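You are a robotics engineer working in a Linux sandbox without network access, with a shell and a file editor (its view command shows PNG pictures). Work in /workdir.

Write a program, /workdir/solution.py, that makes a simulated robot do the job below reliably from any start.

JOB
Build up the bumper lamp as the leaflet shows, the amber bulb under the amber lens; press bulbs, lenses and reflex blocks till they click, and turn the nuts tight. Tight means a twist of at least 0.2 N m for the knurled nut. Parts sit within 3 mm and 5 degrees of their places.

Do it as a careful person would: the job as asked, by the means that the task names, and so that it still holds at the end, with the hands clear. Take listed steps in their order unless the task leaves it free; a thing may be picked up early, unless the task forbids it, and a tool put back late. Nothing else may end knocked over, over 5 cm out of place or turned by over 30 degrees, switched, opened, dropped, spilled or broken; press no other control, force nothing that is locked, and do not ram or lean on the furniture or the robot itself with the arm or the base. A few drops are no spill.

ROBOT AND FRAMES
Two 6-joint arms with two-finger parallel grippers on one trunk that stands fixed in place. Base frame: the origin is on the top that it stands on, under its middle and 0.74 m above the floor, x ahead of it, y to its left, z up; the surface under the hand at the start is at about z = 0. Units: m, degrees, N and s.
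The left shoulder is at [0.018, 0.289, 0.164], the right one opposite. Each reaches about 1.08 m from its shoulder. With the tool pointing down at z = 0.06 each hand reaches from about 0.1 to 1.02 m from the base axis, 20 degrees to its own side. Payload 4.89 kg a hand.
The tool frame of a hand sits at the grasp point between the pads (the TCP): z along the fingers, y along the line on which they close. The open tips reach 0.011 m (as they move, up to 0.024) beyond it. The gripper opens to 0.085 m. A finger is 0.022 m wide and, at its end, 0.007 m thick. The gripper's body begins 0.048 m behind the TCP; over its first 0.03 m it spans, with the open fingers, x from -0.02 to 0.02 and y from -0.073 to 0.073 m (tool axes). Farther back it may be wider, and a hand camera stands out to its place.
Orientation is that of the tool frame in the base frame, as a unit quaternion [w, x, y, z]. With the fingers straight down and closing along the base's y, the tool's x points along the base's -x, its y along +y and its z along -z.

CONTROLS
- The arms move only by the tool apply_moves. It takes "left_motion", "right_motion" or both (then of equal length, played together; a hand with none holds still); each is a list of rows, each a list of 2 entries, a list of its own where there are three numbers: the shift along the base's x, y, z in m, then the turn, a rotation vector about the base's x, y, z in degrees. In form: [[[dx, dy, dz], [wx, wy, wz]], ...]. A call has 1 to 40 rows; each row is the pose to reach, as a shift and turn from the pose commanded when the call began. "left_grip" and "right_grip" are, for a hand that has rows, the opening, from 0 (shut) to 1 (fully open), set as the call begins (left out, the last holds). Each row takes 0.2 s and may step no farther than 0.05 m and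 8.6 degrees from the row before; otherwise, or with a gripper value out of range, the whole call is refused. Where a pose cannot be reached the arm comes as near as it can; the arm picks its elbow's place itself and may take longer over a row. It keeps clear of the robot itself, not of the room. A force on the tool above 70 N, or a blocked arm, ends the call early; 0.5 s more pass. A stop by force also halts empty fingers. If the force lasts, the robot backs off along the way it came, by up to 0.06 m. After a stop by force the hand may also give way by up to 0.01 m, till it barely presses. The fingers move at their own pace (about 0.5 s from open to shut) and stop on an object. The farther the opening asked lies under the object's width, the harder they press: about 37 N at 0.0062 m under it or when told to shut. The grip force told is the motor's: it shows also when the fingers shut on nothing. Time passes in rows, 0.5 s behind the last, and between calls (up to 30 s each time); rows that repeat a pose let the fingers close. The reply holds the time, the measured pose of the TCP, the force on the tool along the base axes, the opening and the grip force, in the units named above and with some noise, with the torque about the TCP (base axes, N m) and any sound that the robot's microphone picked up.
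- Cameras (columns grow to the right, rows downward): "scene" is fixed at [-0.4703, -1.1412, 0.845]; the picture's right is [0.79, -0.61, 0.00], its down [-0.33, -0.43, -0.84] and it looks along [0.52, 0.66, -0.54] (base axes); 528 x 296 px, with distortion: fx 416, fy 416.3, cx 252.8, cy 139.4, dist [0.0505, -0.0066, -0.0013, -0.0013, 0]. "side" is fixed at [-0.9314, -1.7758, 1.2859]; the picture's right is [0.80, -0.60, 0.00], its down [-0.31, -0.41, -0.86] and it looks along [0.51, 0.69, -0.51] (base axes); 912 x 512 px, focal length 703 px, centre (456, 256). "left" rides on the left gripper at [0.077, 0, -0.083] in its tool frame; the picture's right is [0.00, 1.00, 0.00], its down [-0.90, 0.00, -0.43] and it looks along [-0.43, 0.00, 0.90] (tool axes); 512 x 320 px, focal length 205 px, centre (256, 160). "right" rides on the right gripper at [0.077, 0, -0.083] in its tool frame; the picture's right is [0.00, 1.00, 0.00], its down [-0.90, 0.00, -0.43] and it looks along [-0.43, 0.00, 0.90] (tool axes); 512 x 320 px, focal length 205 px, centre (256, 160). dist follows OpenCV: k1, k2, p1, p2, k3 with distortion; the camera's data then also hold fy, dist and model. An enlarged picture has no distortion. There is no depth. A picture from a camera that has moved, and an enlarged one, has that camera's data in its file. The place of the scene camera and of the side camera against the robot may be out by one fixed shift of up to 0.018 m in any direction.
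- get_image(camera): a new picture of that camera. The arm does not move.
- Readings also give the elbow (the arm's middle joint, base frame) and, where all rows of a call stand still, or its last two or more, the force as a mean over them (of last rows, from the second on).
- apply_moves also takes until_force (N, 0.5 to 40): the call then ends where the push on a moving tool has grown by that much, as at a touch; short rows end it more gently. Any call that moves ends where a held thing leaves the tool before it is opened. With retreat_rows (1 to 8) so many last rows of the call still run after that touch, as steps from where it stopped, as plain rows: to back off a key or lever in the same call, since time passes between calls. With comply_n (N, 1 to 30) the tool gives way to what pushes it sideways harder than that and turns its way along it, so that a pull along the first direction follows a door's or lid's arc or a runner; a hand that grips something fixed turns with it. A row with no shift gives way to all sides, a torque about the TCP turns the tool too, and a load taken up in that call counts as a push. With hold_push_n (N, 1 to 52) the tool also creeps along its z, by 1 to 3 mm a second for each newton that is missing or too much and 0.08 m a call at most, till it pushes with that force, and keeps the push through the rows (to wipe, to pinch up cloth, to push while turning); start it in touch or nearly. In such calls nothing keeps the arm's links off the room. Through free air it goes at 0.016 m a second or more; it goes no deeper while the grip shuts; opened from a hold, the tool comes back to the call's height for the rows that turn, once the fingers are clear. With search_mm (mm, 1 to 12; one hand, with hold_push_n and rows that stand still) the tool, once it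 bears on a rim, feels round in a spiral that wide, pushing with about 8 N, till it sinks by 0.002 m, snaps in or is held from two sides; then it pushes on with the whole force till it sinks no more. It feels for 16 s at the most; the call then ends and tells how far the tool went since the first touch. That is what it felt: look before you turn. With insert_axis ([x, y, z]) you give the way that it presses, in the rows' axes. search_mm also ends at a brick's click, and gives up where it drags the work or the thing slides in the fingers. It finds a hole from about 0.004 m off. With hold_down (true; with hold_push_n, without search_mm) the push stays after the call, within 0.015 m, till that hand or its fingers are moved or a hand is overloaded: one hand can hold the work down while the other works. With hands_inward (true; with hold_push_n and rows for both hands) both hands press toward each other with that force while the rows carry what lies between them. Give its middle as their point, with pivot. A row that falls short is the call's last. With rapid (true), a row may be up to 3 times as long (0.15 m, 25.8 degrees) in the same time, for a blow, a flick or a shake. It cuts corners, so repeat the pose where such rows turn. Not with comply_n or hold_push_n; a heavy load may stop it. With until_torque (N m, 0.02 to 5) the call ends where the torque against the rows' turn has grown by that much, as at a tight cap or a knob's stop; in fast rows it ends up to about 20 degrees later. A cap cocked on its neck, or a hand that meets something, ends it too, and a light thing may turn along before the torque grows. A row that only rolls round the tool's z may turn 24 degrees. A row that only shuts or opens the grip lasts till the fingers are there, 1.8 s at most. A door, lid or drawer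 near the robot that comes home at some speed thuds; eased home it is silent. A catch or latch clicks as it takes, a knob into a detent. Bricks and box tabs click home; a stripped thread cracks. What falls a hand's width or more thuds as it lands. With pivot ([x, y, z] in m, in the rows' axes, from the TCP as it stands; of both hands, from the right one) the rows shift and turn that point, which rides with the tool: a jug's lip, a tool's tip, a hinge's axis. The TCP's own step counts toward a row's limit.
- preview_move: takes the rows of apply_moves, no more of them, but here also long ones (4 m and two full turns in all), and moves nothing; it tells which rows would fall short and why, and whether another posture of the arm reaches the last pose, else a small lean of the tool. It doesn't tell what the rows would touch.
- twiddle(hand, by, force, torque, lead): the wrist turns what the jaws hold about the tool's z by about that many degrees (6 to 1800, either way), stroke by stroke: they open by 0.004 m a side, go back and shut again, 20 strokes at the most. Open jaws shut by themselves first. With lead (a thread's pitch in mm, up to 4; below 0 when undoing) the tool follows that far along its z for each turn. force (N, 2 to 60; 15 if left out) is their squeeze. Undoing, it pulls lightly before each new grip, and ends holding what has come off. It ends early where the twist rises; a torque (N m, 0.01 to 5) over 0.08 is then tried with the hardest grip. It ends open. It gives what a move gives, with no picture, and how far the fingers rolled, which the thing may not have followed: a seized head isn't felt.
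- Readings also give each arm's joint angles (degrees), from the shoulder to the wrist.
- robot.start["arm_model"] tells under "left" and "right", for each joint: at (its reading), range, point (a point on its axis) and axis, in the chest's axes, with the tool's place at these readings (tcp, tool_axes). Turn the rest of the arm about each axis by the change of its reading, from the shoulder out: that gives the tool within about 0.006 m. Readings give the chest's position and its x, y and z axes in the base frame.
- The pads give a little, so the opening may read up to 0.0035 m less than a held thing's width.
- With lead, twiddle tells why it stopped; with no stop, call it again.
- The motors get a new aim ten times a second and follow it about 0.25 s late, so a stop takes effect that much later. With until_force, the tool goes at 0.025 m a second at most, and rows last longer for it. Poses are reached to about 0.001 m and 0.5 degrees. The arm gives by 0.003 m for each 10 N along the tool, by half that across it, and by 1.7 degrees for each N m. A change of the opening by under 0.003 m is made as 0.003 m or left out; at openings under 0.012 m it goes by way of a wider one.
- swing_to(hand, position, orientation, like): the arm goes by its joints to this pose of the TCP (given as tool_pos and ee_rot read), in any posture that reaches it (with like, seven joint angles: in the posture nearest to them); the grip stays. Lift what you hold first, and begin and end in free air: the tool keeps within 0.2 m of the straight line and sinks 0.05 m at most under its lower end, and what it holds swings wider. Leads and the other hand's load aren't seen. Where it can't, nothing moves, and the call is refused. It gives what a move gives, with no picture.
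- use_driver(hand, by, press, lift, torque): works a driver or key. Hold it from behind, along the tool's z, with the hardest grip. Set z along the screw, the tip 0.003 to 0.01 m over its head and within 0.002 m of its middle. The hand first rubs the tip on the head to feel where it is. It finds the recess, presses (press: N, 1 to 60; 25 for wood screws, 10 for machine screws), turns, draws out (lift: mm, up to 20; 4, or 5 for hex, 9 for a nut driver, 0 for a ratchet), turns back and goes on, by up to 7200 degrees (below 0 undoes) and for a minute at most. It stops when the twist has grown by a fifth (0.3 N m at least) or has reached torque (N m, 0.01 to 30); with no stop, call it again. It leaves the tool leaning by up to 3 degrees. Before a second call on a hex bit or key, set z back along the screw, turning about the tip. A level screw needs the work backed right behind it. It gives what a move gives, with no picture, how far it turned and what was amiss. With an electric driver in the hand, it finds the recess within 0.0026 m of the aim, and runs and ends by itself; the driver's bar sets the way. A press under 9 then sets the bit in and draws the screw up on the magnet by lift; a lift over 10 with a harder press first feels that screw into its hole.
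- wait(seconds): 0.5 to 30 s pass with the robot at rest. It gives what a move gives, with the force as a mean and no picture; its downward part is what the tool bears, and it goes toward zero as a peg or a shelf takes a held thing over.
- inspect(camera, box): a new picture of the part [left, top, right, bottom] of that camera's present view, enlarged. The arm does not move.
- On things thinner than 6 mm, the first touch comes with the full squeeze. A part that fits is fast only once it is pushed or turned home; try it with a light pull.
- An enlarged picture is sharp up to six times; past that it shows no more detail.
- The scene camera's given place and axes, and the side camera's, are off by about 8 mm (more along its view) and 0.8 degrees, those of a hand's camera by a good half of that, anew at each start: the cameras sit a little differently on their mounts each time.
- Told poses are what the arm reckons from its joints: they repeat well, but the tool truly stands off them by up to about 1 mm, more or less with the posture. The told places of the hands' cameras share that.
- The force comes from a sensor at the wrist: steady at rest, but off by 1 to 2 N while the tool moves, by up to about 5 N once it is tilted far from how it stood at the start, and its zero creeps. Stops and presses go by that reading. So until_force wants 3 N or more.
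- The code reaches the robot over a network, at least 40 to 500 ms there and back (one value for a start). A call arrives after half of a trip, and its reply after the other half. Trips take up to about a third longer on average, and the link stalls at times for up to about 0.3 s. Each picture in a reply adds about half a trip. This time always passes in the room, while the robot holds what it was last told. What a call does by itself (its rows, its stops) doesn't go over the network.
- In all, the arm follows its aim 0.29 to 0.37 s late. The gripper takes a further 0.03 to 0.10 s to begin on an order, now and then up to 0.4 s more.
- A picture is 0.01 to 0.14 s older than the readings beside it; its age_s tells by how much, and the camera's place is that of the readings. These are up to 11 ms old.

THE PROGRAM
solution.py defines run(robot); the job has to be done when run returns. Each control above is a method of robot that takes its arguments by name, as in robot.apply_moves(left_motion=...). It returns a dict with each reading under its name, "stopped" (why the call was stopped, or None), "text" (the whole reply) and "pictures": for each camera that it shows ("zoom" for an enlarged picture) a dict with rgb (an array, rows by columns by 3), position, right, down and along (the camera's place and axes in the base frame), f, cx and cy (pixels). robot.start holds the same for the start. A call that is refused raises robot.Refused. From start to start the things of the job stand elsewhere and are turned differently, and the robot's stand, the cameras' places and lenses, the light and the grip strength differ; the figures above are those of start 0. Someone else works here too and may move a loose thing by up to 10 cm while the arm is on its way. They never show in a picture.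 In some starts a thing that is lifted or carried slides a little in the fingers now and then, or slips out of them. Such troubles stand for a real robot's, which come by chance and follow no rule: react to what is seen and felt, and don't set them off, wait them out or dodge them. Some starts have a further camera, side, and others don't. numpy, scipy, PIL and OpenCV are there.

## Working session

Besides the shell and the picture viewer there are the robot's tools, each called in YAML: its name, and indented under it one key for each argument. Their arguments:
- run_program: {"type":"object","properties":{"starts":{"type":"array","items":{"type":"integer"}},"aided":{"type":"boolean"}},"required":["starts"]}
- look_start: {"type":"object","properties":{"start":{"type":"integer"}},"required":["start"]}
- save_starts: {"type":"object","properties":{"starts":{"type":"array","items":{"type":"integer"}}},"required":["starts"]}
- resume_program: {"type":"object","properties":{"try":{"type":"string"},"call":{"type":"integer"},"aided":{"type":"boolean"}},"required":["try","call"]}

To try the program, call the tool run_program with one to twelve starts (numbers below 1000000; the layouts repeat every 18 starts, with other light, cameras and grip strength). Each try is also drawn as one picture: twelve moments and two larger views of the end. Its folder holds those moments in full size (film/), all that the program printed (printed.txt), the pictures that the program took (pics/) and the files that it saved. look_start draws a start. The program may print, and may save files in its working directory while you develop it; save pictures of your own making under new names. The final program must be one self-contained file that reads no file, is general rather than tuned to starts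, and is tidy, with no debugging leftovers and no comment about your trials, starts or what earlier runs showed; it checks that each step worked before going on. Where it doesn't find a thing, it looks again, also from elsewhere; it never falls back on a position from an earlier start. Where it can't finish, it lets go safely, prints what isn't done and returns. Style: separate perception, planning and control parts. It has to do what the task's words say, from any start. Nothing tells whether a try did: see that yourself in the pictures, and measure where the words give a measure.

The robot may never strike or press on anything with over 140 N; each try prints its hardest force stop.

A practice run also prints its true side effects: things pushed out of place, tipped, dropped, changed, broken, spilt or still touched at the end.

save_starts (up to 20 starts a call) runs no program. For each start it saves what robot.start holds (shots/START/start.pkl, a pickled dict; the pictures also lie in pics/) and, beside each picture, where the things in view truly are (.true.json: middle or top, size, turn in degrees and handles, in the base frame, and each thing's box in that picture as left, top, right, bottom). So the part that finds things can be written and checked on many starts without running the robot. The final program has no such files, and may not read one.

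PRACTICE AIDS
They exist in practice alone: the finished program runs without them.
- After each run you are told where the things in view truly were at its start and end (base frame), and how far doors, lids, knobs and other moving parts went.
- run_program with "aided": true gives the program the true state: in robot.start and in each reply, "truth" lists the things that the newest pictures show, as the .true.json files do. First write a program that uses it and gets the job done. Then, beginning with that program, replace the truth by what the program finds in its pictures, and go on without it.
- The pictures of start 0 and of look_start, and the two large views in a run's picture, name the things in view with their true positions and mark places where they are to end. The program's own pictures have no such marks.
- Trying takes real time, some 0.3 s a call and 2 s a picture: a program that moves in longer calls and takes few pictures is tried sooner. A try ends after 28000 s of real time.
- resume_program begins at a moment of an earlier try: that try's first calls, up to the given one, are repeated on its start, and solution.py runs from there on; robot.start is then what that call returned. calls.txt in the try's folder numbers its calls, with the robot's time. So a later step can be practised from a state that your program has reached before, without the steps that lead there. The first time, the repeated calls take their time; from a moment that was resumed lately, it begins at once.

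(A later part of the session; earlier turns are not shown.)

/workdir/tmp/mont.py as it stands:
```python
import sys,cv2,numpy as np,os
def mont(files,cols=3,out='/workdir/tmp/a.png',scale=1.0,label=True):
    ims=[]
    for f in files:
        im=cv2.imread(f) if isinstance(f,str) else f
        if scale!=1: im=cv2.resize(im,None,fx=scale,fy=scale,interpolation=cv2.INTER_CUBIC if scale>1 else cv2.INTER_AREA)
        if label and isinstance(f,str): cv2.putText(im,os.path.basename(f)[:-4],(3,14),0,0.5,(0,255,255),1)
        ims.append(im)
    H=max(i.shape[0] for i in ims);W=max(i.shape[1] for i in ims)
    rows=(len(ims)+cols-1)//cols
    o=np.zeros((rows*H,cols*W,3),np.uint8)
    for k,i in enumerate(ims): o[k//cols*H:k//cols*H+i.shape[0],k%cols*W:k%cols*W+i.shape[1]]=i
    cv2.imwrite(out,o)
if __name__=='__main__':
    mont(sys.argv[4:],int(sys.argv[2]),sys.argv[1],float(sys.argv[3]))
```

View /workdir/runs/058_start816/film.png

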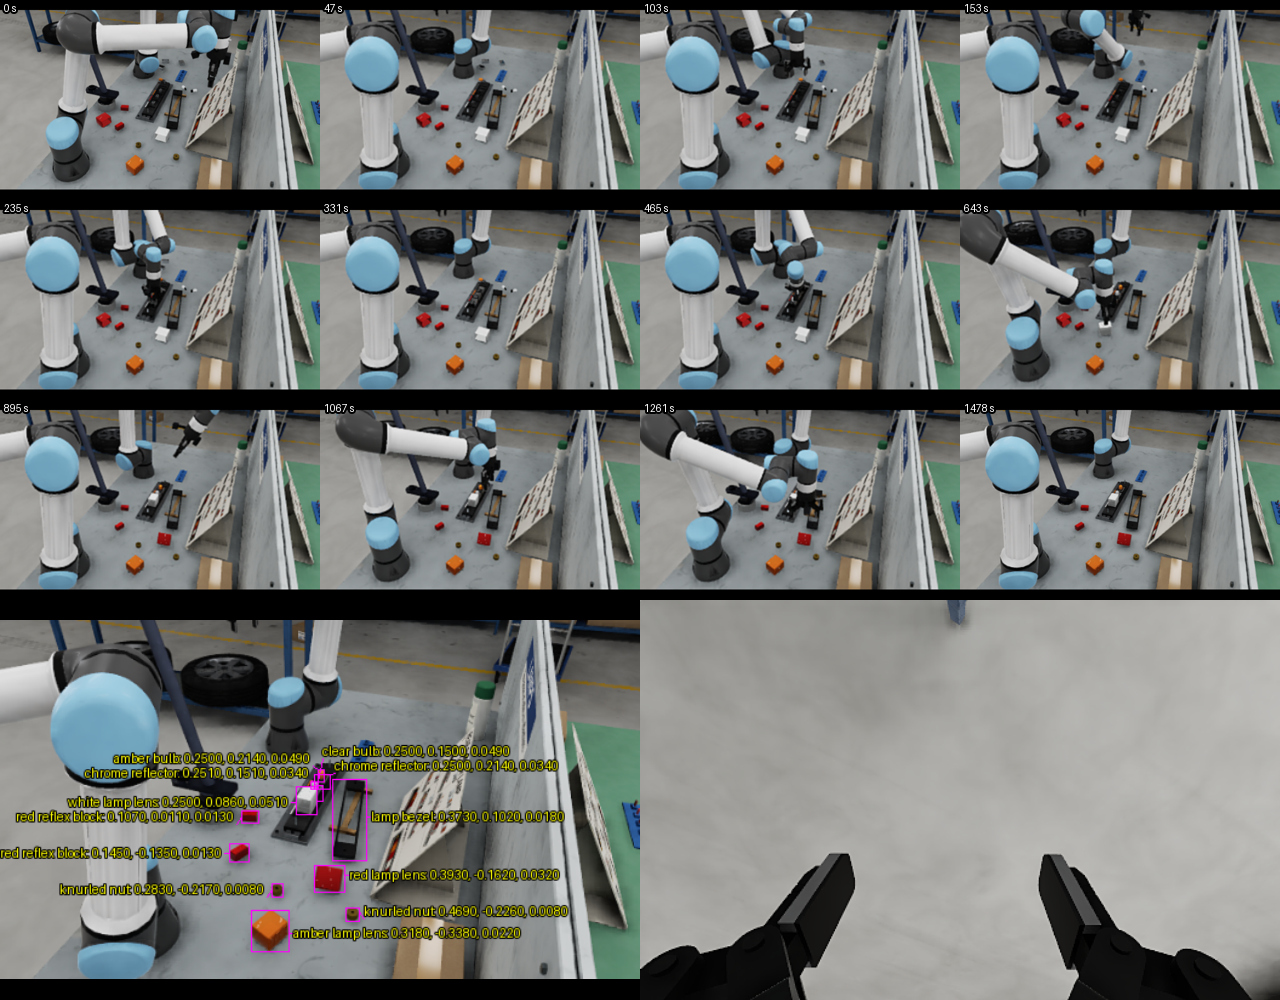

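```bash
cd /workdir && cat src/70_scout.py
```

```text
# ======================================================================================
# Control: looking about
# ======================================================================================

SURVEY_POSES = (((0.36, 0.14, 0.34, 0, 30), (0.42, 0.16, 0.34, 0, -3), (0.42, 0.56, 0.34, 0, -3),
                 (0.36, 0.62, 0.34, 0, 30), (0.22, 0.82, 0.33, 70, 22)),
                ((0.3, -0.05, 0.34, -30, 28), (0.36, 0.36, 0.34, -20, 15), (0.36, 0.76, 0.33, -30, 20),
                 (0.08, 0.8, 0.3, 80, 25)))
ACROSS_POSES = ((0.2, -0.28, 0.34, 0, 10), (0.36, -0.28, 0.34, 30, 20), (0.44, -0.36, 0.34, -120, -30))
HOUSING_VIEWS = ((0, 0), (0, 32), (55, 22), (-55, 22), (90, 35), (-90, 35), (0, -20), (30, 30), (-30, 30),
                 (120, 25), (-120, 25))
ALL_ROUND = [(yaw, pitch) for pitch in (22, 8, 35) for yaw in (0, 35, -35, 70, -70, 110, -110, 150, -150)]
PLAIN_FACE, PATTERNED_FACE = 0.0025, 0.012


def views_unlike(sights):
    """The directions to look from, those first that differ from the earlier lines of sight."""
    def likeness(direction):
        other = turn(Z, direction[0])[:3, :3] @ turn(Y, -direction[1])[:3, :3] @ -Z
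        return -min([30] + [angle_between(other, sight) for sight in sights])

    return sorted(ALL_ROUND, key=likeness)


class Scout:
    """Looks about with the hands' cameras and keeps the world up to date."""

    def __init__(self, rig):
        self.rig, self.world = rig, rig.world

    def wide_pictures(self, stations):
        """Wide pictures from those of the (arm, tool pose) stations that can be reached."""
        pictures = []
        for arm, tool in sorted(stations, key=lambda s: -gap_between(s[0].tool, s[0].waiting_pose)[0]):
            try:
                self.rig.travel(arm, tool, grip=FULL_OPENING)
            except Trouble:
                continue
            pictures.append(self.rig.picture(arm))
        return pictures

    def survey_pictures(self, poses):
        arms = self.rig.seeing_arms
        if not arms:
            raise Trouble("neither hand's camera is of use")
        poses += ACROSS_POSES * (len(arms) == 1)
        return self.wide_pictures([(arm, arm.mirrored(*values)) for arm in arms for values in poses])

    def explore(self):
        """Finds the housing and the leaflet, calibrates the cameras, then finds all the rest."""
        world, pictures = self.world, []
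        for poses, enough in zip(SURVEY_POSES, (0.4, 0.25)):
            pictures += self.survey_pictures(poses)
            survey = Survey(pictures, world.bench())
            fits = [survey.find(kind, []) for kind in (HOUSING, LEAFLET)]
            if all(fit and fit.score > enough for fit in fits):
                break
        else:
            raise Trouble("the housing or the leaflet was not found")
        world.housing, leaflet = Thing(HOUSING, fits[0].pose), Thing(LEAFLET, fits[1].pose)
        world.things = [world.housing, leaflet]
        world.unexplored = world.unexplored[1:] + [world.low_stock()]
        for arm in self.rig.seeing_arms[::-1]:
            arm.sees = self.calibrate(arm)
        if not all(self.rig.arm_of(picture).sees for picture in pictures):
            pictures = self.survey_pictures(SURVEY_POSES[0])
        for picture in pictures:
            picture.pose = picture.told @ self.rig.arm_of(picture).camera_fix
        survey = Survey(pictures, world.bench())
        closer = survey.find(LEAFLET, [world.housing])
        if closer and closer.score > 0.3:
            leaflet.pose = closer.pose
        for kind in (BEZEL,) + PROPS:
            self.add_large(survey, kind)
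        self.identify(survey)
        world.unexplored = [] if world.loose(PARTS_BOX) else [world.low_stock()]
        world.first_pictures, world.first_things = pictures, [Thing(thing.kind, thing.pose) for thing in world.things]

    def add_large(self, survey, kind):
        fit = survey.find(kind, self.world.things, [0.004, 0.004, 0.004, 2, 6, 5] if kind is BEZEL else ON_BENCH)
        note(kind.name, fit and (round(fit.score, 2), to_step(fit.pose)))
        if fit and fit.score > 0.3:
            self.world.things.append(Thing(kind, fit.pose))

    def calibrate(self, arm):
        """Finds how the arm's camera sits on its mount by looking at the housing. Tells whether it could."""
        housing, pictures = self.world.housing, []
        points = carry(housing.pose, rectangle(0.11, 0.045, 0.03))
        for distance in (0.24, 0.3):
            for tool in self.rig.viewpoints(arm, points, distance, HOUSING_VIEWS, [housing]):
                try:
                    self.rig.travel(arm, tool)
                except Trouble:
                    continue
                pictures.append(self.rig.picture(arm, carry(housing.pose, corners([0.125, 0.055, 0.015], 0.02 * Z))))
                if len(pictures) < 6:
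                    continue
                fix, at, agreeing = camera_fix(pictures, housing.pose)
                note("calibration", arm.hand, to_step(fix), to_step(at), agreeing)
                keep("calibration", pictures)
                if agreeing >= 5:
                    arm.camera_fix, arm.housing, housing.pose = fix, at, at
                    for picture in pictures:
                        picture.pose = picture.told @ fix
                    self.world.bay_colours = strip_colours(pictures, at)
                    note(self.world.bay_colours)
                    return True
        print(f"The {arm.hand} camera could not be calibrated and is not used.")
        return False

    def go_and_see(self, points, distance, directions=ALL_ROUND, without=(), arms=None, share=0.85):
        """Takes a camera to where it shows that share of the points. Tells whether it got there."""
        middle = np.mean(points, axis=0)
        for arm in arms or sorted(self.rig.seeing_arms, key=lambda arm: np.linalg.norm(arm.tool[:2, 3] - middle[:2])):
            for tool in itertools.islice(self.rig.viewpoints(arm, points, distance, directions, without, share), 3):
                try:
                    self.rig.travel(arm, tool, grip=FULL_OPENING)
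                    return True
                except Trouble:
                    continue
        return False

    def get_in_sight(self, spot, distance, directions):
        """Takes a camera to where it shows a spot: well if it can, else in part, else from afar."""
        points, flatter = spot + ring(0.012, 0.008, 8), [(yaw, pitch + 15) for yaw, pitch in directions]
        return (self.go_and_see(points, distance, directions)
                or self.go_and_see(points, distance, directions, share=0.45)
                or self.go_and_see(points, 1.4 * distance, flatter, share=0.45))

    def identify(self, survey, centre=None):
        """Looks closely at the survey's spots, or at those round a centre, until no part is missing."""
        world, visited = self.world, []
        if BEZEL in world.missing():
            self.add_large(survey, BEZEL)
        while set(world.missing()) - {BEZEL}:
            spots = [spot for spot in survey.spots(world.things)
                     if not world.in_stock(spot) and all(np.linalg.norm(spot - other) > 0.015 for other in visited)
                     and (centre is None or np.linalg.norm(spot - centre) < 0.16)][:len(world.missing()) + 4]
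            if not spots:
                return
            visited.append(next((spot for spot in spots if self.sees_well(spot)), spots[0]))
            self.examine(visited[-1])

    def sees_well(self, spot):
        arm = self.rig.working
        view = self.rig.view(arm, arm.joints)
        return (arm.sees and angle_between(view.eye - spot, Z) < 42 and arm.opening > FULL_OPENING - 0.005
                and view.shows(spot + ring(0.04, 0.01, 8), self.world.things).mean() > 0.9)

    def examine(self, spot, sought=None):
        """Notes the part that lies at a spot. Where one look leaves doubt, or a kind is sought, it looks again."""
        world, pictures, guesses, best = self.world, [], [], None
        for distance, enough in ((0.32, 0.65), (0.25, 0.52), (0.25, 0.48)):
            directions = views_unlike([spot - picture.eye for picture in pictures])
            in_view = not pictures and self.sees_well(spot)
            if not in_view and not self.get_in_sight(spot, distance, directions):
                break
            pictures.append(self.rig.picture(self.rig.working, spot + corners([0.048, 0.048, 0.015])))
            find = recognise(pictures[-1], spot, world.small_kinds(), world.things, world.bench())
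            note("spot", spot, find and (find.thing.kind.name, find.likeness, find.seen, find.thing.pose))
            keep("spot", pictures[-1:], spot=spot, sought=sought and sought.name, known=[(t.kind.name, t.pose) for t in world.things])
            if find and find.likeness > 0.33:
                guesses.append(find)
            if not guesses and not sought:
                return
            best = find if len(pictures) == 1 else cross_checked(guesses, pictures, world.things, world.bench())
            note("cross", len(pictures), best and (best.thing.kind.name, best.likeness, best.seen, best.thing.pose))
            if best and best.seen > 0.75 and best.likeness > enough:
                return world.add(best.thing)
            if best and (best.likeness > 0.5 or not sought):
                spot = best.thing.at
        if len(pictures) > 1:
            kind = sought or likeliest(guesses).thing.kind
            best = likeliest([best, recognise_fallen(pictures, spot, kind, world.things, world.bench())])
        note("fallen", best and (best.thing.kind.name, best.likeness, best.seen, best.thing.pose))
        if best and best.likeness > 0.5:
            world.add(best.thing)
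        elif guesses:
            world.unclear.append(spot)

    def find_again(self, thing, seat):
        """Looks for a part that is not where it was thought to be: near there first, then everywhere."""
        world, kind = self.world, thing.kind
        world.things.remove(thing)
        centre = on_top(thing.at, world.things, 0.005) + 0.012 * Z
        on_stud = Thing(NUT, raised(seat.poses(world.housing.pose)[0], THREAD_TURNS * THREAD_PITCH * MM))
        if kind is BEZEL:
            self.find_bezel(thing.pose)
        elif kind is NUT and self.get_in_sight(on_stud.at, 0.25, ALL_ROUND) and self.is_seated(on_stud):
            world.add(on_stud)
        elif self.go_and_see(centre + ring(0.03, 0.02, 8), 0.36):
            self.identify(Survey([self.rig.picture(self.rig.working)], world.bench()), centre)
        self.search_changes(kind, centre)
        self.search_bench(kind)

    def find_bezel(self, last):
        """Looks for the bezel round its last pose and, unless it plainly lies there, all over the bench."""
        fit = self.bezel_near(last)
        if fit.merit < 0.8:
            rough = Survey(self.survey_pictures(SURVEY_POSES[0]), self.world.bench()).find(BEZEL, self.world.things)
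            fit = best_fit([fit, self.bezel_near(rough.pose)]) if rough else fit
        if fit.merit > 0.4:
            self.world.add(Thing(BEZEL, fit.pose))

    def bezel_near(self, at):
        centre, pictures = on_top(at[:3, 3], self.world.things) + 0.012 * Z, []
        for _ in range(3):
            directions = views_unlike([centre - picture.eye for picture in pictures])
            if self.go_and_see(centre + ring(0.06, 0.04, 8), 0.36, directions):
                pictures.append(self.rig.picture(self.rig.working))
        fit = fallen_bezel(pictures, at, self.world.things) if pictures else Fit(at)
        keep("bezel", pictures, last=at, known=[(t.kind.name, t.pose) for t in self.world.things])
        note("fallen bezel", (fit.score, fit.seen, fit.pose))
        return fit

    def search_changes(self, kind, centre):
        """Takes the first wide pictures anew, those nearest to a place first, and looks where they have changed."""
        world, pictures, visited = self.world, [], []
        if kind is BEZEL or kind not in world.missing():
            return
        order = sorted(world.first_pictures, key=lambda p: angle_between(centre - p.eye, p.pose[:3, 2] - Z)
                       + 40 * (1 - p.shows(centre + ring(0.05, 0, 12)).mean()))
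        for group in (order[:3], order[3:]):
            pictures += self.wide_pictures([(self.rig.arm_of(picture), picture.tool) for picture in group])
            earlier = [min(order, key=lambda old: np.dot(gap_between(old.pose, p.pose), [1, 0.01])) for p in pictures]
            spots = Survey(pictures, world.bench()).new_spots(kind, world.things, earlier, world.first_things)
            note("changes", spots)
            keep("change", pictures + earlier, kind=kind.name, centre=centre, known=[(t.kind.name, t.pose) for t in world.things], then=[(t.kind.name, t.pose) for t in world.first_things])
            for spot in sorted(spots, key=lambda spot: np.linalg.norm(spot - centre))[:1] + spots[:3] + [centre]:
                if not world.in_stock(spot) and all(np.linalg.norm(spot - other) > 0.012 for other in visited):
                    visited.append(spot)
                    self.examine(spot, kind)
                if kind not in world.missing():
                    return

    def search_bench(self, kind):
        pictures = []
        for poses in SURVEY_POSES:
            if kind in self.world.missing():
                pictures += self.survey_pictures(poses)
                self.identify(Survey(pictures, self.world.bench()))

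    def find_top(self, thing):
        """Tells a part's top from its bottom by the pattern on it, and turns its pose to match."""
        ripples = {}
        for end in (1, -1):
            facing = end * thing.pose[:3, 2]
            if facing[2] < -0.5 or ripples.get(1, 0) > PATTERNED_FACE:
                continue
            yaw = np.degrees(np.arctan2(-facing[1], -facing[0]))
            sideways = [(yaw + side, pitch) for side in (0, 25, -25, 45, -45) for pitch in (45, 35)]
            face = face_points(thing, end, 0.008).reshape(-1, 3)
            if self.go_and_see(face, 0.2, ALL_ROUND if facing[2] > 0.5 else sideways, [thing]):
                picture = self.rig.picture(self.rig.working, thing.corners(0.012))
                self.refit(thing, picture)
                ripples[end] = ripple(picture, thing, end)
                note("ripple", thing.kind.name, end, ripples[end])
                keep("end", [picture], kind=thing.kind.name, at=thing.pose, e=end)
        if ripples.get(-1, PLAIN_FACE) > ripples.get(1, PLAIN_FACE):
            thing.pose = thing.pose @ turn(Y, 180)
        thing.top_known = bool(ripples)

    def side_pictures(self, thing, arm):
        """A picture of a lying bulb from its side, if the arm can get one."""
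        heading = np.degrees(np.arctan2(thing.pose[1, 2], thing.pose[0, 2]))
        directions = [(heading + side + off, pitch) for pitch in (48, 35) for off in (0, 25, -25) for side in (90, -90)]
        found = self.go_and_see(thing.skin()[::20], 0.18, directions, [thing], [arm])
        return [self.rig.picture(arm, thing.corners(0.012))] if found else []

    def refit(self, thing, picture, earlier=()):
        """Takes the pose of a loose part from a new picture, and from earlier ones where they agree with it."""
        kind, others = thing.kind, self.world.others(thing)
        fit = settled_fit(kind, thing.pose, [picture], others)
        if fit.merit < 0.65:
            poses = [nudge(thing.pose, np.r_[0, 0, 0, yaw * Z]) for yaw in range(-15, 16, 5)]
            starts = scan_edges(kind.shape, poses, level_grid(0.01, 0.0015), [picture], [picture.open_pixels()], 2)
            fit = best_fit([fit] + [settled_fit(kind, at, [picture], others) for at in starts])
        keep("refit", [picture], kind=thing.kind.name, at=fit.pose, start=thing.pose, known=[(t.kind.name, t.pose) for t in others])
        note("refit", thing.kind.name, fit.score, fit.seen, step_between(thing.pose, fit.pose))
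        if kind.pattern and fit.merit < 0.8:  # lenses and reflex blocks are nearly square from one side
            other = best_fit([flat_fit(kind, fit.pose @ turn(Y, side), [picture], others) for side in (90, -90)])
            if other.merit > max(0.7, fit.merit + 0.15):
                thing.pose, thing.top_known = other.pose, False
                raise Trouble(f"the {kind.name} lies otherwise than it seemed")
        if fit.merit < 0.42:
            raise Lost(thing, "is not where it was")
        if earlier:
            joint = settled_fit(kind, fit.pose, [*earlier, picture], others)
            keep("side", earlier, kind=thing.kind.name, at=joint.pose, start=fit.pose, known=[(t.kind.name, t.pose) for t in others])
            note("joint", joint.score, joint.seen, step_between(fit.pose, joint.pose))
            fit = joint if joint.merit > fit.merit - 0.2 else fit
        thing.pose = fit.pose

    def is_seated(self, thing):
        """Tells by a picture whether a part stands in its seat."""
        arm = self.rig.working
        home = self.rig.as_seen_by(arm, thing.pose)
        picture = self.rig.picture(arm, thing.corners(0.012))
        others = [other for other in self.world.others(thing) if other.fitted or other.kind is HOUSING]
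        shape = NUT_TOP if thing.kind is NUT else thing.kind.shape.in_any_light()
        fit = fit_edges(shape, home, [picture], [0.0015, 0.0015, 0.002, 3, 3, 3], 3 * MM, others)
        keep("seated", [picture], kind=thing.kind.name, at=fit.pose, start=home, known=[(t.kind.name, t.pose) for t in others])
        note("seated", fit.score, fit.seen, step_between(home, fit.pose))
        far, angle = gap_between(home, fit.pose)
        return fit.score > 0.4 and far < 0.007 and angle < 8

    def check_seat(self, thing):
        if not self.is_seated(thing):
            raise Lost(thing, "does not stand in its seat")

    def look_over(self):
        """Makes sure from above that the outer parts of the finished lamp still stand in their seats."""
        lamp = [self.world.housing] + [thing for thing in self.world.things if thing.fitted]
        outer = [thing for thing in lamp if thing.kind not in (HOUSING, REFLECTOR, *BULBS)]
        directions = [(yaw, pitch) for pitch in (0, 12, 25) for yaw in (0, 25, -25, 60, -60)]
        if self.go_and_see(np.array([thing.at for thing in outer]), 0.28, directions, lamp):
            for thing in outer:
                self.check_seat(thing)
```

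```bash
cd /workdir && cat src/30_find.py; cat tmp/dev.py
```

```text
# ======================================================================================
# Perception: finding things
# ======================================================================================

MAP_CELL = 0.004
MAP_POINTS = np.stack(np.meshgrid(np.arange(-0.12, 0.8, MAP_CELL), np.arange(-1.1, 1.1, MAP_CELL), 0.0,
                                  indexing="ij"), axis=-1)[:, :, 0]
ON_BENCH = [0.004, 0.004, 0.001, 0.3, 0.3, 5]
RIM_WIDTH = 0.0014  # a fit may take one edge of a reflector's rim for the other


def best_fit(fits):
    return max(fits, key=lambda fit: fit.merit)


class Survey:
    """Wide pictures of the bench, from which large things are found and small ones are spotted."""

    def __init__(self, pictures, bench):
        self.pictures, self.on_bench = pictures, box_distance(MAP_POINTS, bench) < 0
        self.open = [picture.open_pixels() for picture in pictures]
        self.bench = [picture.open_pixels(bench) for picture in pictures]
        self.colours = [picture.colours(mask) for picture, mask in zip(pictures, self.bench)]

    def share_map(self, marked, usable, points):
        """For each cell of the map: the share of the pictures that have its point marked."""
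        votes, weights = np.zeros((2,) + MAP_POINTS.shape[:2], np.float32)
        for picture, marks, free in zip(self.pictures, marked, usable):
            pixels = picture.project(points)
            weight = (picture.eye[2] / np.linalg.norm(points - picture.eye, axis=-1)) ** 4
            votes += weight * look_up((marks & free).astype(np.float32), pixels)
            weights += weight * look_up(free.astype(np.float32), pixels)
        return votes / (weights + 0.01)

    def colour_map(self, colour, height, masks, known, margin):
        usable = [mask & ~picture.covered(known, margin) for picture, mask in zip(self.pictures, masks)]
        return self.share_map([colours[colour] for colours in self.colours], usable, MAP_POINTS + height * Z)

    def likely_poses(self, kind, known, count=6):
        """Where the kind's footprint best matches its colour on the map."""
        rest = kind.rests[0]
        votes = self.colour_map(kind.colour, (rest[2, 3] + kind.half[2]) / 2, self.open, known, 0.002) * self.on_bench
        reach = int(np.hypot(*kind.half[:2]) / MAP_CELL) + 6
        matches = []
        for yaw in kind.yaws:
            inside = np.zeros((2 * reach + 1,) * 2, np.uint8)
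            for at, half in Thing(kind, turn(Z, yaw)).boxes():
                outline = carry(at, corners(half))[:, 1::-1] / MAP_CELL + reach
                cv2.fillConvexPoly(inside, cv2.convexHull(outline.round().astype(np.int32)), 1)
            around = cv2.dilate(inside, np.ones((9, 9), np.uint8)) - inside
            match = cv2.filter2D(votes, -1, inside / inside.sum() - 0.7 * around / around.sum(),
                                 borderType=cv2.BORDER_CONSTANT)
            cell = np.unravel_index(np.argmax(match), match.shape)
            matches.append((match[cell], shift(MAP_POINTS[cell]) @ turn(Z, yaw) @ rest))
        return [at for match, at in sorted(matches, key=lambda m: -m[0])[:count] if match > 0.15]

    def find(self, kind, known, freedom=ON_BENCH):
        """The best fit of a large thing, or None."""
        masks = [mask & ~picture.covered(known) for picture, mask in zip(self.pictures, self.open)]
        if kind is LEAFLET:
            poses = [shift(0.55, y, 0) @ turn(Z, yaw) for y in (-0.27, 0, 0.27) for yaw in range(-120, -59, 4)]
            starts = self._scan(kind, poses, level_grid(0.19, 0.012), masks, 3)
            for step in ring(0.07, 0, 6):  # the edges of what is printed on it can pass for its own
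                starts += self._scan(kind, [shift(step) @ starts[0]], level_grid(0.042, 0.007), masks, 1)
        else:
            shifts = level_grid(0.02 + kind.half[2] / 3, 0.004)
            starts = [self._scan(kind, [at @ turn(Z, yaw) for yaw in range(-15, 16, 5)], shifts, masks, 1)[0]
                      for at in self.likely_poses(kind, known)]
        fits = [fit_edges(kind.shape, at, self.showing(at), freedom, 8 * MM, known, looseness=3 * MM) for at in starts]
        return best_fit(fits) if fits else None

    def showing(self, at):
        """The pictures that are nearest to a pose."""
        return sorted(self.pictures, key=lambda p: angle_between(at[:3, 3] - p.eye, p.pose[:3, 2] - Z))[:4]

    def _scan(self, kind, poses, shifts, masks, best):
        chosen = self.showing(poses[len(poses) // 2])
        return scan_edges(kind.shape, poses, shifts, chosen, [masks[self.pictures.index(p)] for p in chosen], best)

    def spots(self, known):
        """Places on the open bench where something small and not yet known lies, the clearest first."""
        return peaks_of(self.colour_map("odd", 0.012, self.bench, known, 0.004), MAP_POINTS + 0.012 * Z)

    def new_spots(self, kind, known, earlier, then):
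        """Like spots, but also on and between the known things. It needs earlier pictures from the same
        places, and the things as they lay then."""
        def moved(things, others):
            return [thing for thing in things if all(np.linalg.norm(thing.at - o.at) > 0.004 for o in others)]

        alike = [thing for thing in known if thing.kind.colour == kind.colour]
        marked, usable = [], []
        for picture, before, colours, mask in zip(self.pictures, earlier, self.colours, self.open):
            unexplained = ~picture.covered(moved(known, then), 0.003)
            unexplained &= colours["odd"] | ~picture.covered(moved(then, known), 0.012)
            coloured = colours[kind.colour] & ~picture.covered(alike, 0.002) & (kind is not REFLECTOR)
            marked.append(picture.changes(before) & (unexplained | coloured))
            usable.append(mask & before.open_pixels())
        points = on_top(MAP_POINTS, known) + 0.012 * Z
        return peaks_of(self.share_map(marked, usable, points) * self.on_bench, points)


def peaks_of(votes, points):
    votes = cv2.GaussianBlur(ndimage.grey_opening(votes, 3), (0, 0), 2)
    peaks = (votes == ndimage.maximum_filter(votes, 9)) & (votes > 0.12)
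    return list(points[peaks][np.argsort(-votes[peaks])])


def on_top(points, things, margin=0.0):
    """The points let down on to the bench, or on to the low things that lie there."""
    heights = np.zeros(points.shape[:-1])
    for box in (box for thing in things if thing.kind is not LEAFLET for box in thing.boxes()):
        over = box_distance(points * [1, 1, 0] + box[0][2, 3] * Z, box) < margin
        heights = np.maximum(heights, over * (box[0][2, 3] + np.abs(box[0][2, :3]) @ box[1]))
    return points * [1, 1, 0] + heights[..., None] * Z


def camera_fix(pictures, housing):
    """How a camera truly sits on its mount, and the housing's pose, from pictures of the housing."""
    def expected(picture, guess):
        return picture.pose @ inverse(picture.told @ from_step(guess[:6])) @ nudge(housing, guess[6:])

    def misses(guess):
        seen = [np.linalg.solve(np.linalg.cholesky(fit.spread + posture), step_between(expected(p, guess), fit.pose))
                for p, fit in zip(pictures, fits) if fit.score > 0.35]
        return np.concatenate(seen + [guess / prior])

    posture = np.diag(np.square([0.25 * MM] * 3 + [0.06] * 3))
    prior = np.array([0.006] * 3 + [1] * 3 + [0.02, 0.02, 0.002, 0.2, 0.2, 3])
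    poses = [housing @ turn(Z, yaw) for yaw in (-1.5, 0, 1.5)]
    starts = [scan_edges(HOUSING.shape, poses, level_grid(0.02, 0.0015), [p], [p.open_pixels()], count=200)[0]
              for p in pictures]
    guess = np.zeros(12)
    for reach in (3 * MM, 3 * MM, 1.5 * MM, 1 * MM):
        fits = [fit_edges(HOUSING.shape, at, [p], [0.005] * 3 + [1] * 3, reach) for at, p in zip(starts, pictures)]
        guess = least_squares(misses, guess, x_scale=prior, loss="soft_l1").x
        starts = [expected(picture, guess) for picture in pictures]
    agreeing = [fit.score > 0.35 and gap_between(fit.pose, at)[0] < 1.5 * MM for fit, at in zip(fits, starts)]
    return from_step(guess[:6]), nudge(housing, guess[6:]), sum(agreeing)


def strip_colours(pictures, housing):
    """The colours of the three strips that mark the bays, in the bays' order."""
    shades = []
    for x in BAYS:
        points = carry(housing, (rectangle(15, 2, STRIP_PLACE[1], (x, STRIP_PLACE[0]))) * MM)
        seen = [look_up(p.smooth, p.project(points))[p.shows(points, [Thing(HOUSING, shift(-MM * Z) @ housing)])]
                for p in pictures]
        shades.append(np.median(np.concatenate(seen), axis=0))
    red, green, blue = np.transpose(shades)
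    white = np.argmax(blue / red)
    amber = np.argmax(np.where(np.arange(3) == white, 0, green / red))
    return ["white" if k == white else "amber" if k == amber else "red" for k in range(3)]


def colour_share(thing, picture, mask, others=()):
    """How much of the thing's inner part the picture shows in a mask's colour."""
    points = carry(thing.pose, np.random.default_rng(0).uniform(-0.65, 0.65, (150, 3)) * thing.kind.half)
    points = points[picture.shows(points, others)]
    return float(np.mean(look_up(mask.astype(np.float32), picture.project(points)))) if len(points) else 0.0


def upper_side(at):
    """Which way is up across a round part's axis, in the part's frame."""
    across = at[2, :3] * [1, 1, 0]
    return unit(across) if np.linalg.norm(across) > 0.2 else X


def laid_flat(kind, at):
    """A pose with its lean taken out, as if the part lay alone on the bench at the origin."""
    up = at[2, :3]
    if kind in BULBS or (kind is NUT and abs(up[2]) < 0.7):
        side, height = upper_side(at), kind.half[0]
    else:
        side = np.eye(3)[np.argmax(np.abs(up))] * np.sign(up)
        height = np.abs(side) @ kind.half
    level = Rotation.align_vectors([Z], [at[:3, :3] @ side])[0].as_matrix()
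    return pose(level @ at[:3, :3], height * Z)


def lies_flat(thing):
    rest = laid_flat(thing.kind, thing.pose)
    lean = gap_between(thing.pose, rest)[1]
    return lean < (8 if thing.kind in BULBS else 5) and abs(thing.at[2] - rest[2, 3]) < 0.003


def clearances(thing, others):
    """How far a thing is above the bench, and how far from the nearest other thing."""
    skin = thing.skin()
    return skin[:, 2].min(), min([box_distance(skin, box).min() for o in others for box in o.boxes()], default=1)


def rolled_right(at, pictures, others):
    """A bulb's pose, rolled about its axis till its wedge base fits best, or as a socket holds it upright."""
    if at[2, 2] > 0.97:
        slot = next(thing.pose[:3, 0] for thing in others if thing.kind is HOUSING) @ at[:3, :3]
        return at @ turn(Z, (np.degrees(np.arctan2(slot[1], slot[0])) + 90) % 180 - 90)
    freedom = [0.0003, 0.0003, 0.0003, 0.5, 0.5, 8]
    return best_fit([fit_edges(WEDGE, at @ turn(Z, roll), pictures, freedom, 1.5 * MM, others, at[:3, :3])
                     for roll in range(0, 180, 15)]).pose


def flat_fit(kind, start, pictures, others):
    """Fits a part that lies flat on the bench. A bulb may have tipped a little, which takes two pictures to tell."""
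    def fitted(at, reach=3 * MM):
        rest = laid_flat(kind, at)
        place = pictures[-1].on_level(pictures[-1].project(at[:3, 3]), rest[2, 3]) * [1, 1, 0]
        frame = np.c_[unit(np.cross(rest[:3, 2], Z)), rest[:3, 2], Z] if kind in BULBS else np.eye(3)
        turns = [5 if len(pictures) > 1 else 0.3, 8, 8] if kind in BULBS else [0.3, 0.3, 8]
        freedom = [0.004, 0.004, 0.0005] + turns
        return fit_edges(kind.shape, shift(place) @ rest, pictures, freedom, reach, others, frame)

    fit = fitted(start)
    if kind is REFLECTOR:
        flipped = fitted(fit.pose @ turn(X, 180))
        if abs(fit.pose[2, 2]) < 0.7:
            return flipped if flipped.merit > fit.merit + 0.02 else fit
        down, up = sorted([fit, flipped], key=lambda fit: fit.pose[2, 2])
        up = best_fit([up] + [fitted(up.pose @ shift(step), 0.8 * MM) for step in ring(RIM_WIDTH, 0, 4)])
        return down if down.score > up.score + 0.12 else up  # the few edges of its back also fit its front
    return fitted(rolled_right(fit.pose, pictures, others)) if kind in BULBS else fit


def shape_at(kind, place):
    return NUT_ON_LAMP if kind is NUT and place[2] > RIM * MM else kind.shape


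def settled_fit(kind, start, pictures, others):
    """Fits a part at rest. It is taken to lie flat, unless it has something to lean on and clearly does so."""
    def free_fit(at):
        return fit_edges(shape_at(kind, at[:3, 3]), at, pictures, [0.0015, 0.0015, 0.0015, 8, 8, 5], 3 * MM, others)

    if kind is BEZEL:
        freedom = [0.002, 0.002, 0.001, 0.5, 1, 3]
        return best_fit([fit_edges(shape, start, pictures, freedom, 3 * MM, others, start[:3, :3])
                         for shape in (kind.shape, MIRRORING_BEZEL)])
    flat = flat_fit(kind, start, pictures, others)
    was_flat = lies_flat(Thing(kind, start))
    if was_flat and (flat.merit > 0.9 or clearances(Thing(kind, flat.pose), others)[1] > 0.003):
        return flat
    free = free_fit(flat.pose if was_flat else start)
    if kind in BULBS:
        free = free_fit(rolled_right(free.pose, pictures, others))
    if clearances(Thing(kind, free.pose), others)[0] < -0.002 or lies_flat(Thing(kind, free.pose)):
        return best_fit([flat, flat_fit(kind, free.pose, pictures, others)])
    return free if free.merit > flat.merit + (0.08 if was_flat else -0.03) else flat


@dataclass
class Find:
    """A part that was seen, and how much of its outline was in view."""
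    thing: Thing
    seen: float

    @property
    def likeness(self):
        return self.thing.likeness


def judged(kind, fit, pictures, masks, known):
    thing = Thing(kind, fit.pose)
    share = np.mean([colour_share(thing, picture, mask, known) for picture, mask in zip(pictures, masks)])
    thing.likeness = fit.merit * min(1, share / 0.4)
    return Find(thing, fit.seen)


def likeliest(finds):
    return max(filter(None, finds), key=lambda find: find.likeness, default=None)


def recognise(picture, spot, kinds, known, bench):
    """The part that an enlarged picture most likely shows on the bench near a spot, or None."""
    free = picture.open_pixels() & ~picture.covered(known)
    colours = picture.colours(free & picture.open_pixels(bench))
    scale, finds = picture.scale(spot), []
    near = np.linalg.norm(picture.pixels() - picture.project(spot), axis=-1) < 0.045 * scale
    levels = (1, 2) if angle_between(picture.eye - spot, Z) > 35 else (1,)  # only its top may show the colour
    for kind in kinds:
        mask = colours[kind.colour] & free
        least = np.prod(np.sort(kind.half)[:2]) * scale ** 2
        if np.sum(mask & near) < least:
            continue
        dense = cv2.GaussianBlur(cv2.resize(mask.astype(np.float32), None, fx=0.25, fy=0.25), (0, 0),
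                                 0.25 * np.mean(kind.half) * scale) * near[::4, ::4]
        pixel = 4 * np.array(np.unravel_index(np.argmax(dense), dense.shape)[::-1]) + 1.5
        poses = [shift(picture.on_level(pixel, level * rest[2, 3]) * [1, 1, 0]) @ turn(Z, yaw) @ rest
                 for level in levels for rest in kind.rests for yaw in kind.yaws]
        best = (2 if kind in BULBS else 4) * len(levels) ** 2
        starts = scan_edges(kind.shape, poses, level_grid(0.014, 0.002), [picture], [free], best, 70)
        fit = best_fit([settled_fit(kind, at, [picture], known) for at in starts])
        finds.append(judged(kind, fit, [picture], [mask], known))
    return likeliest(finds)


def cross_checked(guesses, pictures, known, bench):
    """Of the finds from single pictures, the one that holds best in all the pictures together."""
    colours = [picture.colours(picture.open_pixels(bench) & ~picture.covered(known)) for picture in pictures]
    return likeliest(judged(thing.kind, settled_fit(thing.kind, thing.pose, pictures, known), pictures,
                            [masks[thing.kind.colour] for masks in colours], known)
                     for thing in (guess.thing for guess in guesses))


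def attitudes(kind, step=15):
    """Rotations that cover the ways in which a part can be turned, but for those that look alike."""
    rolls = [0] if kind is NUT else range(0, 180, 45 if kind in BULBS else step)
    for tilt in range(0, 181 if kind in BULBS or kind is REFLECTOR else 91, step):
        for heading in np.linspace(0, 360, max(1, round(360 / step * np.sin(np.radians(tilt)))), endpoint=False):
            yield from (turn(Z, heading) @ turn(Y, tilt) @ turn(Z, roll) for roll in rolls)


def recognise_fallen(pictures, spot, kind, known, bench):
    """Finds a part that may lie in any way near a spot, in pictures from several sides. None if none fits."""
    masks = [picture.open_pixels() for picture in pictures]
    shape, alike = shape_at(kind, spot), [thing for thing in known if thing.kind is kind]
    poses = [shift(spot) @ attitude for attitude in attitudes(kind)]
    starts = scan_edges(shape, poses, ball_grid(0.024, 0.004), pictures, masks, 40, 40)
    fits = [fit_edges(shape, at, pictures, [0.005] * 3 + [12] * 3, 5 * MM, known) for at in starts]
    fits = sorted(fits, key=lambda fit: -fit.merit)[:6]
    flips = [np.eye(4)] if kind is NUT else [np.eye(4), turn(Y, 180)]
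    if kind in BULBS:
        flips = [shift(0.007 * Z) @ flip @ shift(-0.007 * Z) @ turn(Z, roll) for flip in flips for roll in (0, 60, 120)]
    fits = [fit_edges(shape, fit.pose @ flip, pictures, [0.003] * 3 + [10] * 3, 2.5 * MM, known)
            for fit in fits for flip in flips]
    colour = "pale" if kind.colour == "white" else kind.colour
    shades = [picture.colours(picture.open_pixels(bench) & ~picture.covered(known))[colour] | (kind is REFLECTOR)
              for picture in pictures]
    finds = []
    for fit in fits:
        thing = Thing(kind, fit.pose)
        above, beside = clearances(thing, known)
        if above > -0.002 and min(above, beside) < 0.003 and all(np.linalg.norm(thing.at - o.at) > 0.01 for o in alike):
            fit = flat_fit(kind, fit.pose, pictures, known) if lies_flat(thing) or beside > 0.012 else fit
            finds.append(judged(kind, fit, pictures, shades, known))
    return likeliest(finds)


def fallen_bezel(pictures, last, known):
    """Fits the bezel round the pose in which it was last had. It may lie askew on the things there."""
    heights = on_top(MAP_POINTS, known)[..., 2].astype(np.float32)
    frame = rectangle(0.166, 0.026, -BEZEL.half[2])
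    underside = np.linspace(frame, np.roll(frame, 1, axis=0), 16, endpoint=False).reshape(-1, 3)
    heading, grid = np.degrees(np.arctan2(last[1, 0], last[0, 0])), level_grid(0.11, 0.007)
    poses = [shift(*last[:2, 3], 0) @ turn(Z, heading + yaw) @ turn(Y, pitch) @ turn(X, roll)
             for yaw in range(-42, 43, 3) for pitch in range(-24, 25, 3) for roll in (0, -20, 20, -45, 45)]
    shifts = []
    for at in poses:
        points = carry(at, underside)[:, None] + grid
        below = look_up(heights, (points - MAP_POINTS[0, 0])[..., 1::-1] / MAP_CELL)
        shifts.append(grid + (below - points[..., 2]).max(axis=0)[:, None] * Z)
    masks = [picture.open_pixels() for picture in pictures]
    starts = scan_edges(BEZEL.shape, poses, np.array(shifts), pictures, masks, 30, 50)
    fits = [fit_edges(BEZEL.shape, at, pictures, [0.006] * 3 + [12, 3, 3], 8 * MM, known, at[:3, :3], MM)
            for at in starts]
    return best_fit([Fit(last)] + [fit for fit in fits if min(clearances(Thing(BEZEL, fit.pose), known)) > -0.004])


def held_fit(kind, expected, picture):
    """Fits a part between the pads. It may have slid or turned there, but the farther, the clearer the proof asked."""
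    shape, axes, mask, roll = kind.shape.in_any_light(), picture.tool[:3, :3], picture.open_pixels(level=None), 0.0
    if kind in BULBS and abs(axes[:, 1] @ expected[:3, 2]) < 0.5:
        across = unit(np.cross(axes[:, 1], expected[:3, 2]))
        axes, roll = np.c_[across, axes[:, 1], np.cross(across, axes[:, 1])], 4.0
    level = kind is BEZEL  # it is always carried level, and so slides only downwards

    def rated_fits(reach, angles, give, turning, doubt):
        grid = level_grid(reach, 0.0015)[:, [0, 2, 1]]
        shifts = (grid[grid[:, 0] == 0] if level else grid) @ axes.T
        poses = [nudge(expected, np.r_[0, 0, 0, angle * axes[:, 1]]) for angle in angles]
        starts = scan_edges(shape, poses, shifts[shifts @ picture.tool[:3, 2] > -0.006], [picture], [mask], best=2)
        freedom = [0.0007 if level else 0.003, 0.0007, 0.003, give, turning, give + roll]
        fits = [fit_edges(shape, at, [picture], freedom, 2 * MM, frame=axes) for at in [expected] + starts]
        return [(fit.score * np.sqrt(min(1, (fit.seen + 0.1) / (fits[0].seen + 1e-6)))
                 - np.dot(gap_between(expected, fit.pose), [10, 0.004]) - doubt, fit) for fit in fits]

    rated = (rated_fits(0.009, [0], 0.3, 0.1, 0) + rated_fits(0.027, [0], 0.3, 0.1, 0)
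             + rated_fits(0.018, range(-44, 45, 4), 1, 5, 0.1))
    return max(rated, key=lambda pair: pair[0])[1]


def face_points(thing, end, stride=0.0002):
    """A grid on the middle of a part's top (end 1) or bottom (end -1); its rows run the longer way."""
    half = thing.kind.half
    x, y = np.meshgrid(*(np.arange(-0.65 * h, 0.65 * h, stride) for h in half[:2]))
    grid = np.stack([x, y, np.full_like(x, end * half[2])], axis=-1)
    return carry(thing.pose, grid if half[0] > half[1] else grid.transpose(1, 0, 2))


def ripple(picture, thing, end):
    """How strongly a face shows the ribs of a lens's top or the prisms of a reflex block's top."""
    stride = 0.0002
    shade = np.log(look_up(picture.smooth, picture.project(face_points(thing, end, stride))).mean(axis=2) + 5)
    profile = shade.mean(axis=0)
    profile = (profile - ndimage.gaussian_filter1d(profile, 12)) * np.hanning(len(profile))

    def strengths(*rates):
        turns = np.outer(rates, np.arange(len(profile))) * stride / thing.kind.pattern
        return np.abs(np.exp(2j * np.pi * turns) @ profile) * 4 / len(profile)

    return float(strengths(0.97, 1, 1.03).max() - 1.3 * strengths(0.7, 1.3, 1.5).mean())
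import sys,pickle,glob,time; sys.path[:0]=['/workdir','/workdir/tmp']
from lib import *
import lib
from mont import mont
np.set_printoptions(precision=2,suppress=True,linewidth=200)
def to_step(p): return np.r_[p[:3, 3], rotvec(p[:3, :3])]
lib.to_step=to_step; Arm.force=0
U=np.array([1e3,1e3,1e3,1,1,1])
def pic(d,fix=None):
    t=d['told']
    p=Picture(dict(rgb=d['rgb'],right=t[:3,0],down=t[:3,1],along=t[:3,2],position=t[:3,3],f=d['f'],cx=d['centre'][0]+.5,cy=d['centre'][1]+.5),np.eye(4),d['hand'],d['tool'],d['opening'],d['rods'])
    p.pose=d['pose'] if fix is None else p.told@fix
    p.name=d.get('name'); p.extra=d
    return p
def load(f,fix=None): return [pic(d,None if fix is None else fix[d['hand']]) for d in pickle.load(open(f,'rb'))]
def draw(p,items,scale=1,gain=1,count=200,text=None,others=()):
    im=np.clip(p.rgb[:,:,::-1]*float(gain),0,255).astype(np.uint8)
    if scale!=1: im=cv2.resize(im,None,fx=scale,fy=scale,interpolation=cv2.INTER_CUBIC)
    im=np.ascontiguousarray(im)
    for sh,at in items:
        pts,n,t=edge_points(sh,at,p,count); pts=pts[p.shows(pts,others)]
        for u in p.project(pts): cv2.circle(im,tuple((((u+.5)*scale-.5)*16).round().astype(int).tolist()),12,(0,255,0),-1,cv2.LINE_AA,4)
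    if text: cv2.putText(im,text,(3,14),0,0.5,(0,255,255),1)
    return im
```

```bash
cd /workdir && cat src/10_shape.py | sed -n 1,400p | grep -n -i "class Kind" -A60 | head -150
```

```text
77:class Kind:
78-    """A sort of thing: how it looks, the boxes that it fills and the ways in which it can lie."""
79-    name: str
80-    colour: str
81-    shape: Shape
82-    boxes: list
83-    rests: list = field(default_factory=lambda: [np.eye(4)])
84-    yaws: range = range(0, 180, 10)
85-    pattern: float = 0.0  # the pitch of the pattern by which its top is told from its bottom
86-
87-    @property
88-    def half(self):
89-        return np.max([np.abs(carry(at, corners(half))).max(axis=0) for at, half in self.boxes], axis=0)
90-
91-
92-@dataclass(eq=False)
93-class Thing:
94-    kind: Kind
95-    pose: np.ndarray
96-    fitted: bool = False
97-    top_known: bool = False
98-    likeness: float = 1.0  # how well the pictures in which it was found bear out its model
99-
100-    @property
101-    def at(self):
102-        return self.pose[:3, 3]
103-
104-    @property
105-    def in_doubt(self):
106-        """Whether it is still open which end is the top."""
107-        return bool(self.kind.pattern) and not self.top_known
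108-
109-    def boxes(self):
110-        return [(self.pose @ at, half) for at, half in self.kind.boxes]
111-
112-    def corners(self, margin=0.0):
113-        return np.concatenate([carry(at, corners(half + margin)) for at, half in self.boxes()])
114-
115-    def skin(self):
116-        """Points all along the thing's edges."""
117-        start, end = self.kind.shape.edges[:, 0], self.kind.shape.edges[:, 1]
118-        return carry(self.pose, np.linspace(start, end, 6, endpoint=False).reshape(-1, 3))
119-
120-
121-def boxy_part(name, colour, shape, size, pattern=0.0):
122-    """A part whose origin is its middle and that can lie on any face; the first rest is upright."""
123-    half = np.array(size) * MM / 2
124-    rests = [shift(half[2] * Z), shift(half[1] * Z) @ turn(X, 90), shift(half[0] * Z) @ turn(Y, 90)]
125-    return Kind(name, colour, shape, [(np.eye(4), half)], rests, pattern=pattern * MM)
126-
127-
128-def reflector_model():
129-    shape = Shape(10.25).outline(np.r_[block_of(25.8, 17.5, 0, 19.1), rectangle(24.7, 16.4, 20.5)], ANY)
130-    rings = [rectangle(25.8, 17.5, 0), rectangle(25.8, 17.5, 19.1), rectangle(24.7, 16.4, 20.5),
131-             rectangle(23.35, 14.9, 20.5), rectangle(11.5, 7.05, 7.4), rectangle(11.5, 7.05, 0)]
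132-    for k in range(4):
133-        shape.solid(np.concatenate([points[[k - 1, k]] for points in rings]))
134-    shape.loop(rings[3], Z).lines(rings[3], rings[4], Z).loop(rings[4], Z)
135-    shape.loop(rings[0], -Z).loop(rings[5], -Z, DARK)
136-    kind = boxy_part("reflector", "grey", shape, (51.6, 35, 20.5))
137-    kind.rests.append(kind.rests[0] @ turn(X, 180))
```

```bash
cd /workdir && ls runs/058_start816/pics | awk -F_ '$1>=330' | grep png | tr '\n' ' ' | head -c 3000; echo; cat src/50_world.py
```

```text
331_zoom.png 337_zoom.png 345_zoom.png 351_zoom.png 359_zoom.png 370_zoom.png 372_zoom.png 374_zoom.png 380_zoom.png 389_zoom.png 397_right.png 398_zoom.png 400_right.png 402_right.png 406_left.png 408_zoom.png 410_zoom.png 413_zoom.png 414_zoom.png 417_zoom.png 419_zoom.png 422_left.png 424_left.png 426_left.png 428_left.png 431_right.png 433_right.png 435_right.png 437_right.png 439_right.png 441_right.png 443_right.png 445_right.png 449_left.png 451_left.png 453_left.png 455_left.png 457_left.png 460_zoom.png 462_zoom.png 465_zoom.png 468_zoom.png 470_zoom.png 471_zoom.png 472_zoom.png 474_zoom.png 476_zoom.png 478_zoom.png 480_right.png 482_right.png 484_right.png 486_right.png 490_left.png 492_left.png 494_left.png 496_left.png 500_zoom.png 502_zoom.png 505_zoom.png 508_zoom.png 509_zoom.png 510_zoom.png 512_zoom.png 514_zoom.png 516_zoom.png 518_zoom.png 520_zoom.png 522_zoom.png 526_zoom.png 529_left.png 531_left.png 533_left.png 535_left.png 538_left.png 541_right.png 543_right.png 545_right.png 547_right.png 549_right.png 551_zoom.png 553_zoom.png 556_zoom.png 559_zoom.png 561_zoom.png 562_zoom.png 563_zoom.png 565_zoom.png 567_zoom.png 569_zoom.png 571_zoom.png 573_right.png 575_right.png 577_right.png 579_right.png 583_left.png 585_left.png 587_left.png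 589_left.png 592_zoom.png 595_zoom.png 598_zoom.png 600_zoom.png 601_zoom.png 603_zoom.png 605_zoom.png 607_zoom.png 609_zoom.png 610_zoom.png 615_zoom.png 618_zoom.png 620_zoom.png 622_left.png 624_left.png 627_right.png 628_zoom.png 630_zoom.png 632_zoom.png 635_zoom.png 637_zoom.png 640_zoom.png 642_right.png 644_right.png 646_right.png 648_right.png 651_left.png 653_left.png 655_left.png 


# ======================================================================================
# Planning: what is known of the work station
# ======================================================================================

class World:
    """What is known of the work station."""

    def __init__(self):
        self.things = []
        self.housing, self.bay_colours = None, []
        self.unclear = []  # places where something seems to lie that was not recognised
        self.grips_tried = []  # the tool poses at which the fingers have shut for the present seat
        self.first_pictures, self.first_things = [], []  # how it all looked and lay before the work began
        self.unexplored = [(shift(0.62, 0, 0.135), np.array([0.24, 1.2, 0.135])),
                           (shift(0.3, 0, 0), np.array([0.5, 1.2, 0.06]))]

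    def bench(self):
        """The bench top as a box; the housing is bolted to its middle."""
        if self.housing is None:
            return shift(0.3, 0, 0), np.array([0.32, 0.55, 0.1])
        return self.housing.pose @ shift(0, -0.075, 0), np.array([0.79, 0.385, 0.1])

    def over_housing(self):
        return self.housing.pose, np.array([0.19, 0.05, 0.15])

    def walls(self):
        """The wall behind the bench and the tall stock along it."""
        wall = shift(0.66, 0, 0) @ turn(Z, 90) if self.housing is None else self.housing.pose @ shift(0, -0.46, 0)
        return [(wall @ shift(0, -0.1, 0), np.array([1.2, 0.1, 0.62])), (wall, np.array([1.2, 0.082, 0.21]))]

    def low_stock(self):
        """The strip along the wall in which the parts box stands."""
        return self.housing.pose @ shift(0, -0.4, 0), np.array([1.2, 0.085, 0.11])

    def in_stock(self, point):
        strips = self.walls() + [self.low_stock()] * (not self.loose(PARTS_BOX))
        return min(box_distance(point, box) for box in strips) < 0.01

    def boxes(self, without=()):
        """Everything to keep clear of."""
        return self.walls() + self.unexplored + [box for thing in self.others(*without) for box in thing.boxes()]

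    def others(self, *things):
        return [thing for thing in self.things if thing not in things]

    def loose(self, kind):
        return [thing for thing in self.things if thing.kind is kind and not thing.fitted]

    def small_kinds(self):
        """The kinds of small parts that may still lie about."""
        return [kind for kind in KIT if kind is not BEZEL and (self.loose(kind) or kind in self.missing())]

    def add(self, thing):
        """Notes a part that was found. If it is one too many of its kind, the least sure of them is given up;
        but where all are fairly sure, one that lay near there has moved."""
        alike = self.loose(thing.kind)
        too_many = thing.kind not in self.missing()
        self.things.append(thing)
        if too_many:
            weakest = min(alike + [thing], key=lambda one: one.likeness)
            nearest = min(alike, key=lambda old: np.linalg.norm(old.at - thing.at))
            moved = weakest.likeness > 0.6 and np.linalg.norm(nearest.at - thing.at) < 0.16
            self.things.remove(nearest if moved else weakest)

    def missing(self):
        return [kind for kind, count in KIT.items() if sum(thing.kind is kind for thing in self.things) < count]
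```

```bash
cd /workdir && P=runs/058_start816/pics; python3 tmp/mont.py tmp/a.png 4 0.62 $P/389_zoom.png $P/397_right.png $P/398_zoom.png $P/400_right.png $P/402_right.png $P/406_left.png $P/408_zoom.png $P/410_zoom.png $P/413_zoom.png $P/417_zoom.png $P/431_right.png $P/433_right.png $P/435_right.png $P/437_right.png $P/439_right.png $P/441_right.png $P/460_zoom.png $P/468_zoom.png $P/470_zoom.png $P/471_zoom.png $P/472_zoom.png $P/474_zoom.png $P/476_zoom.png $P/478_zoom.png
```

```text
(no output)
```

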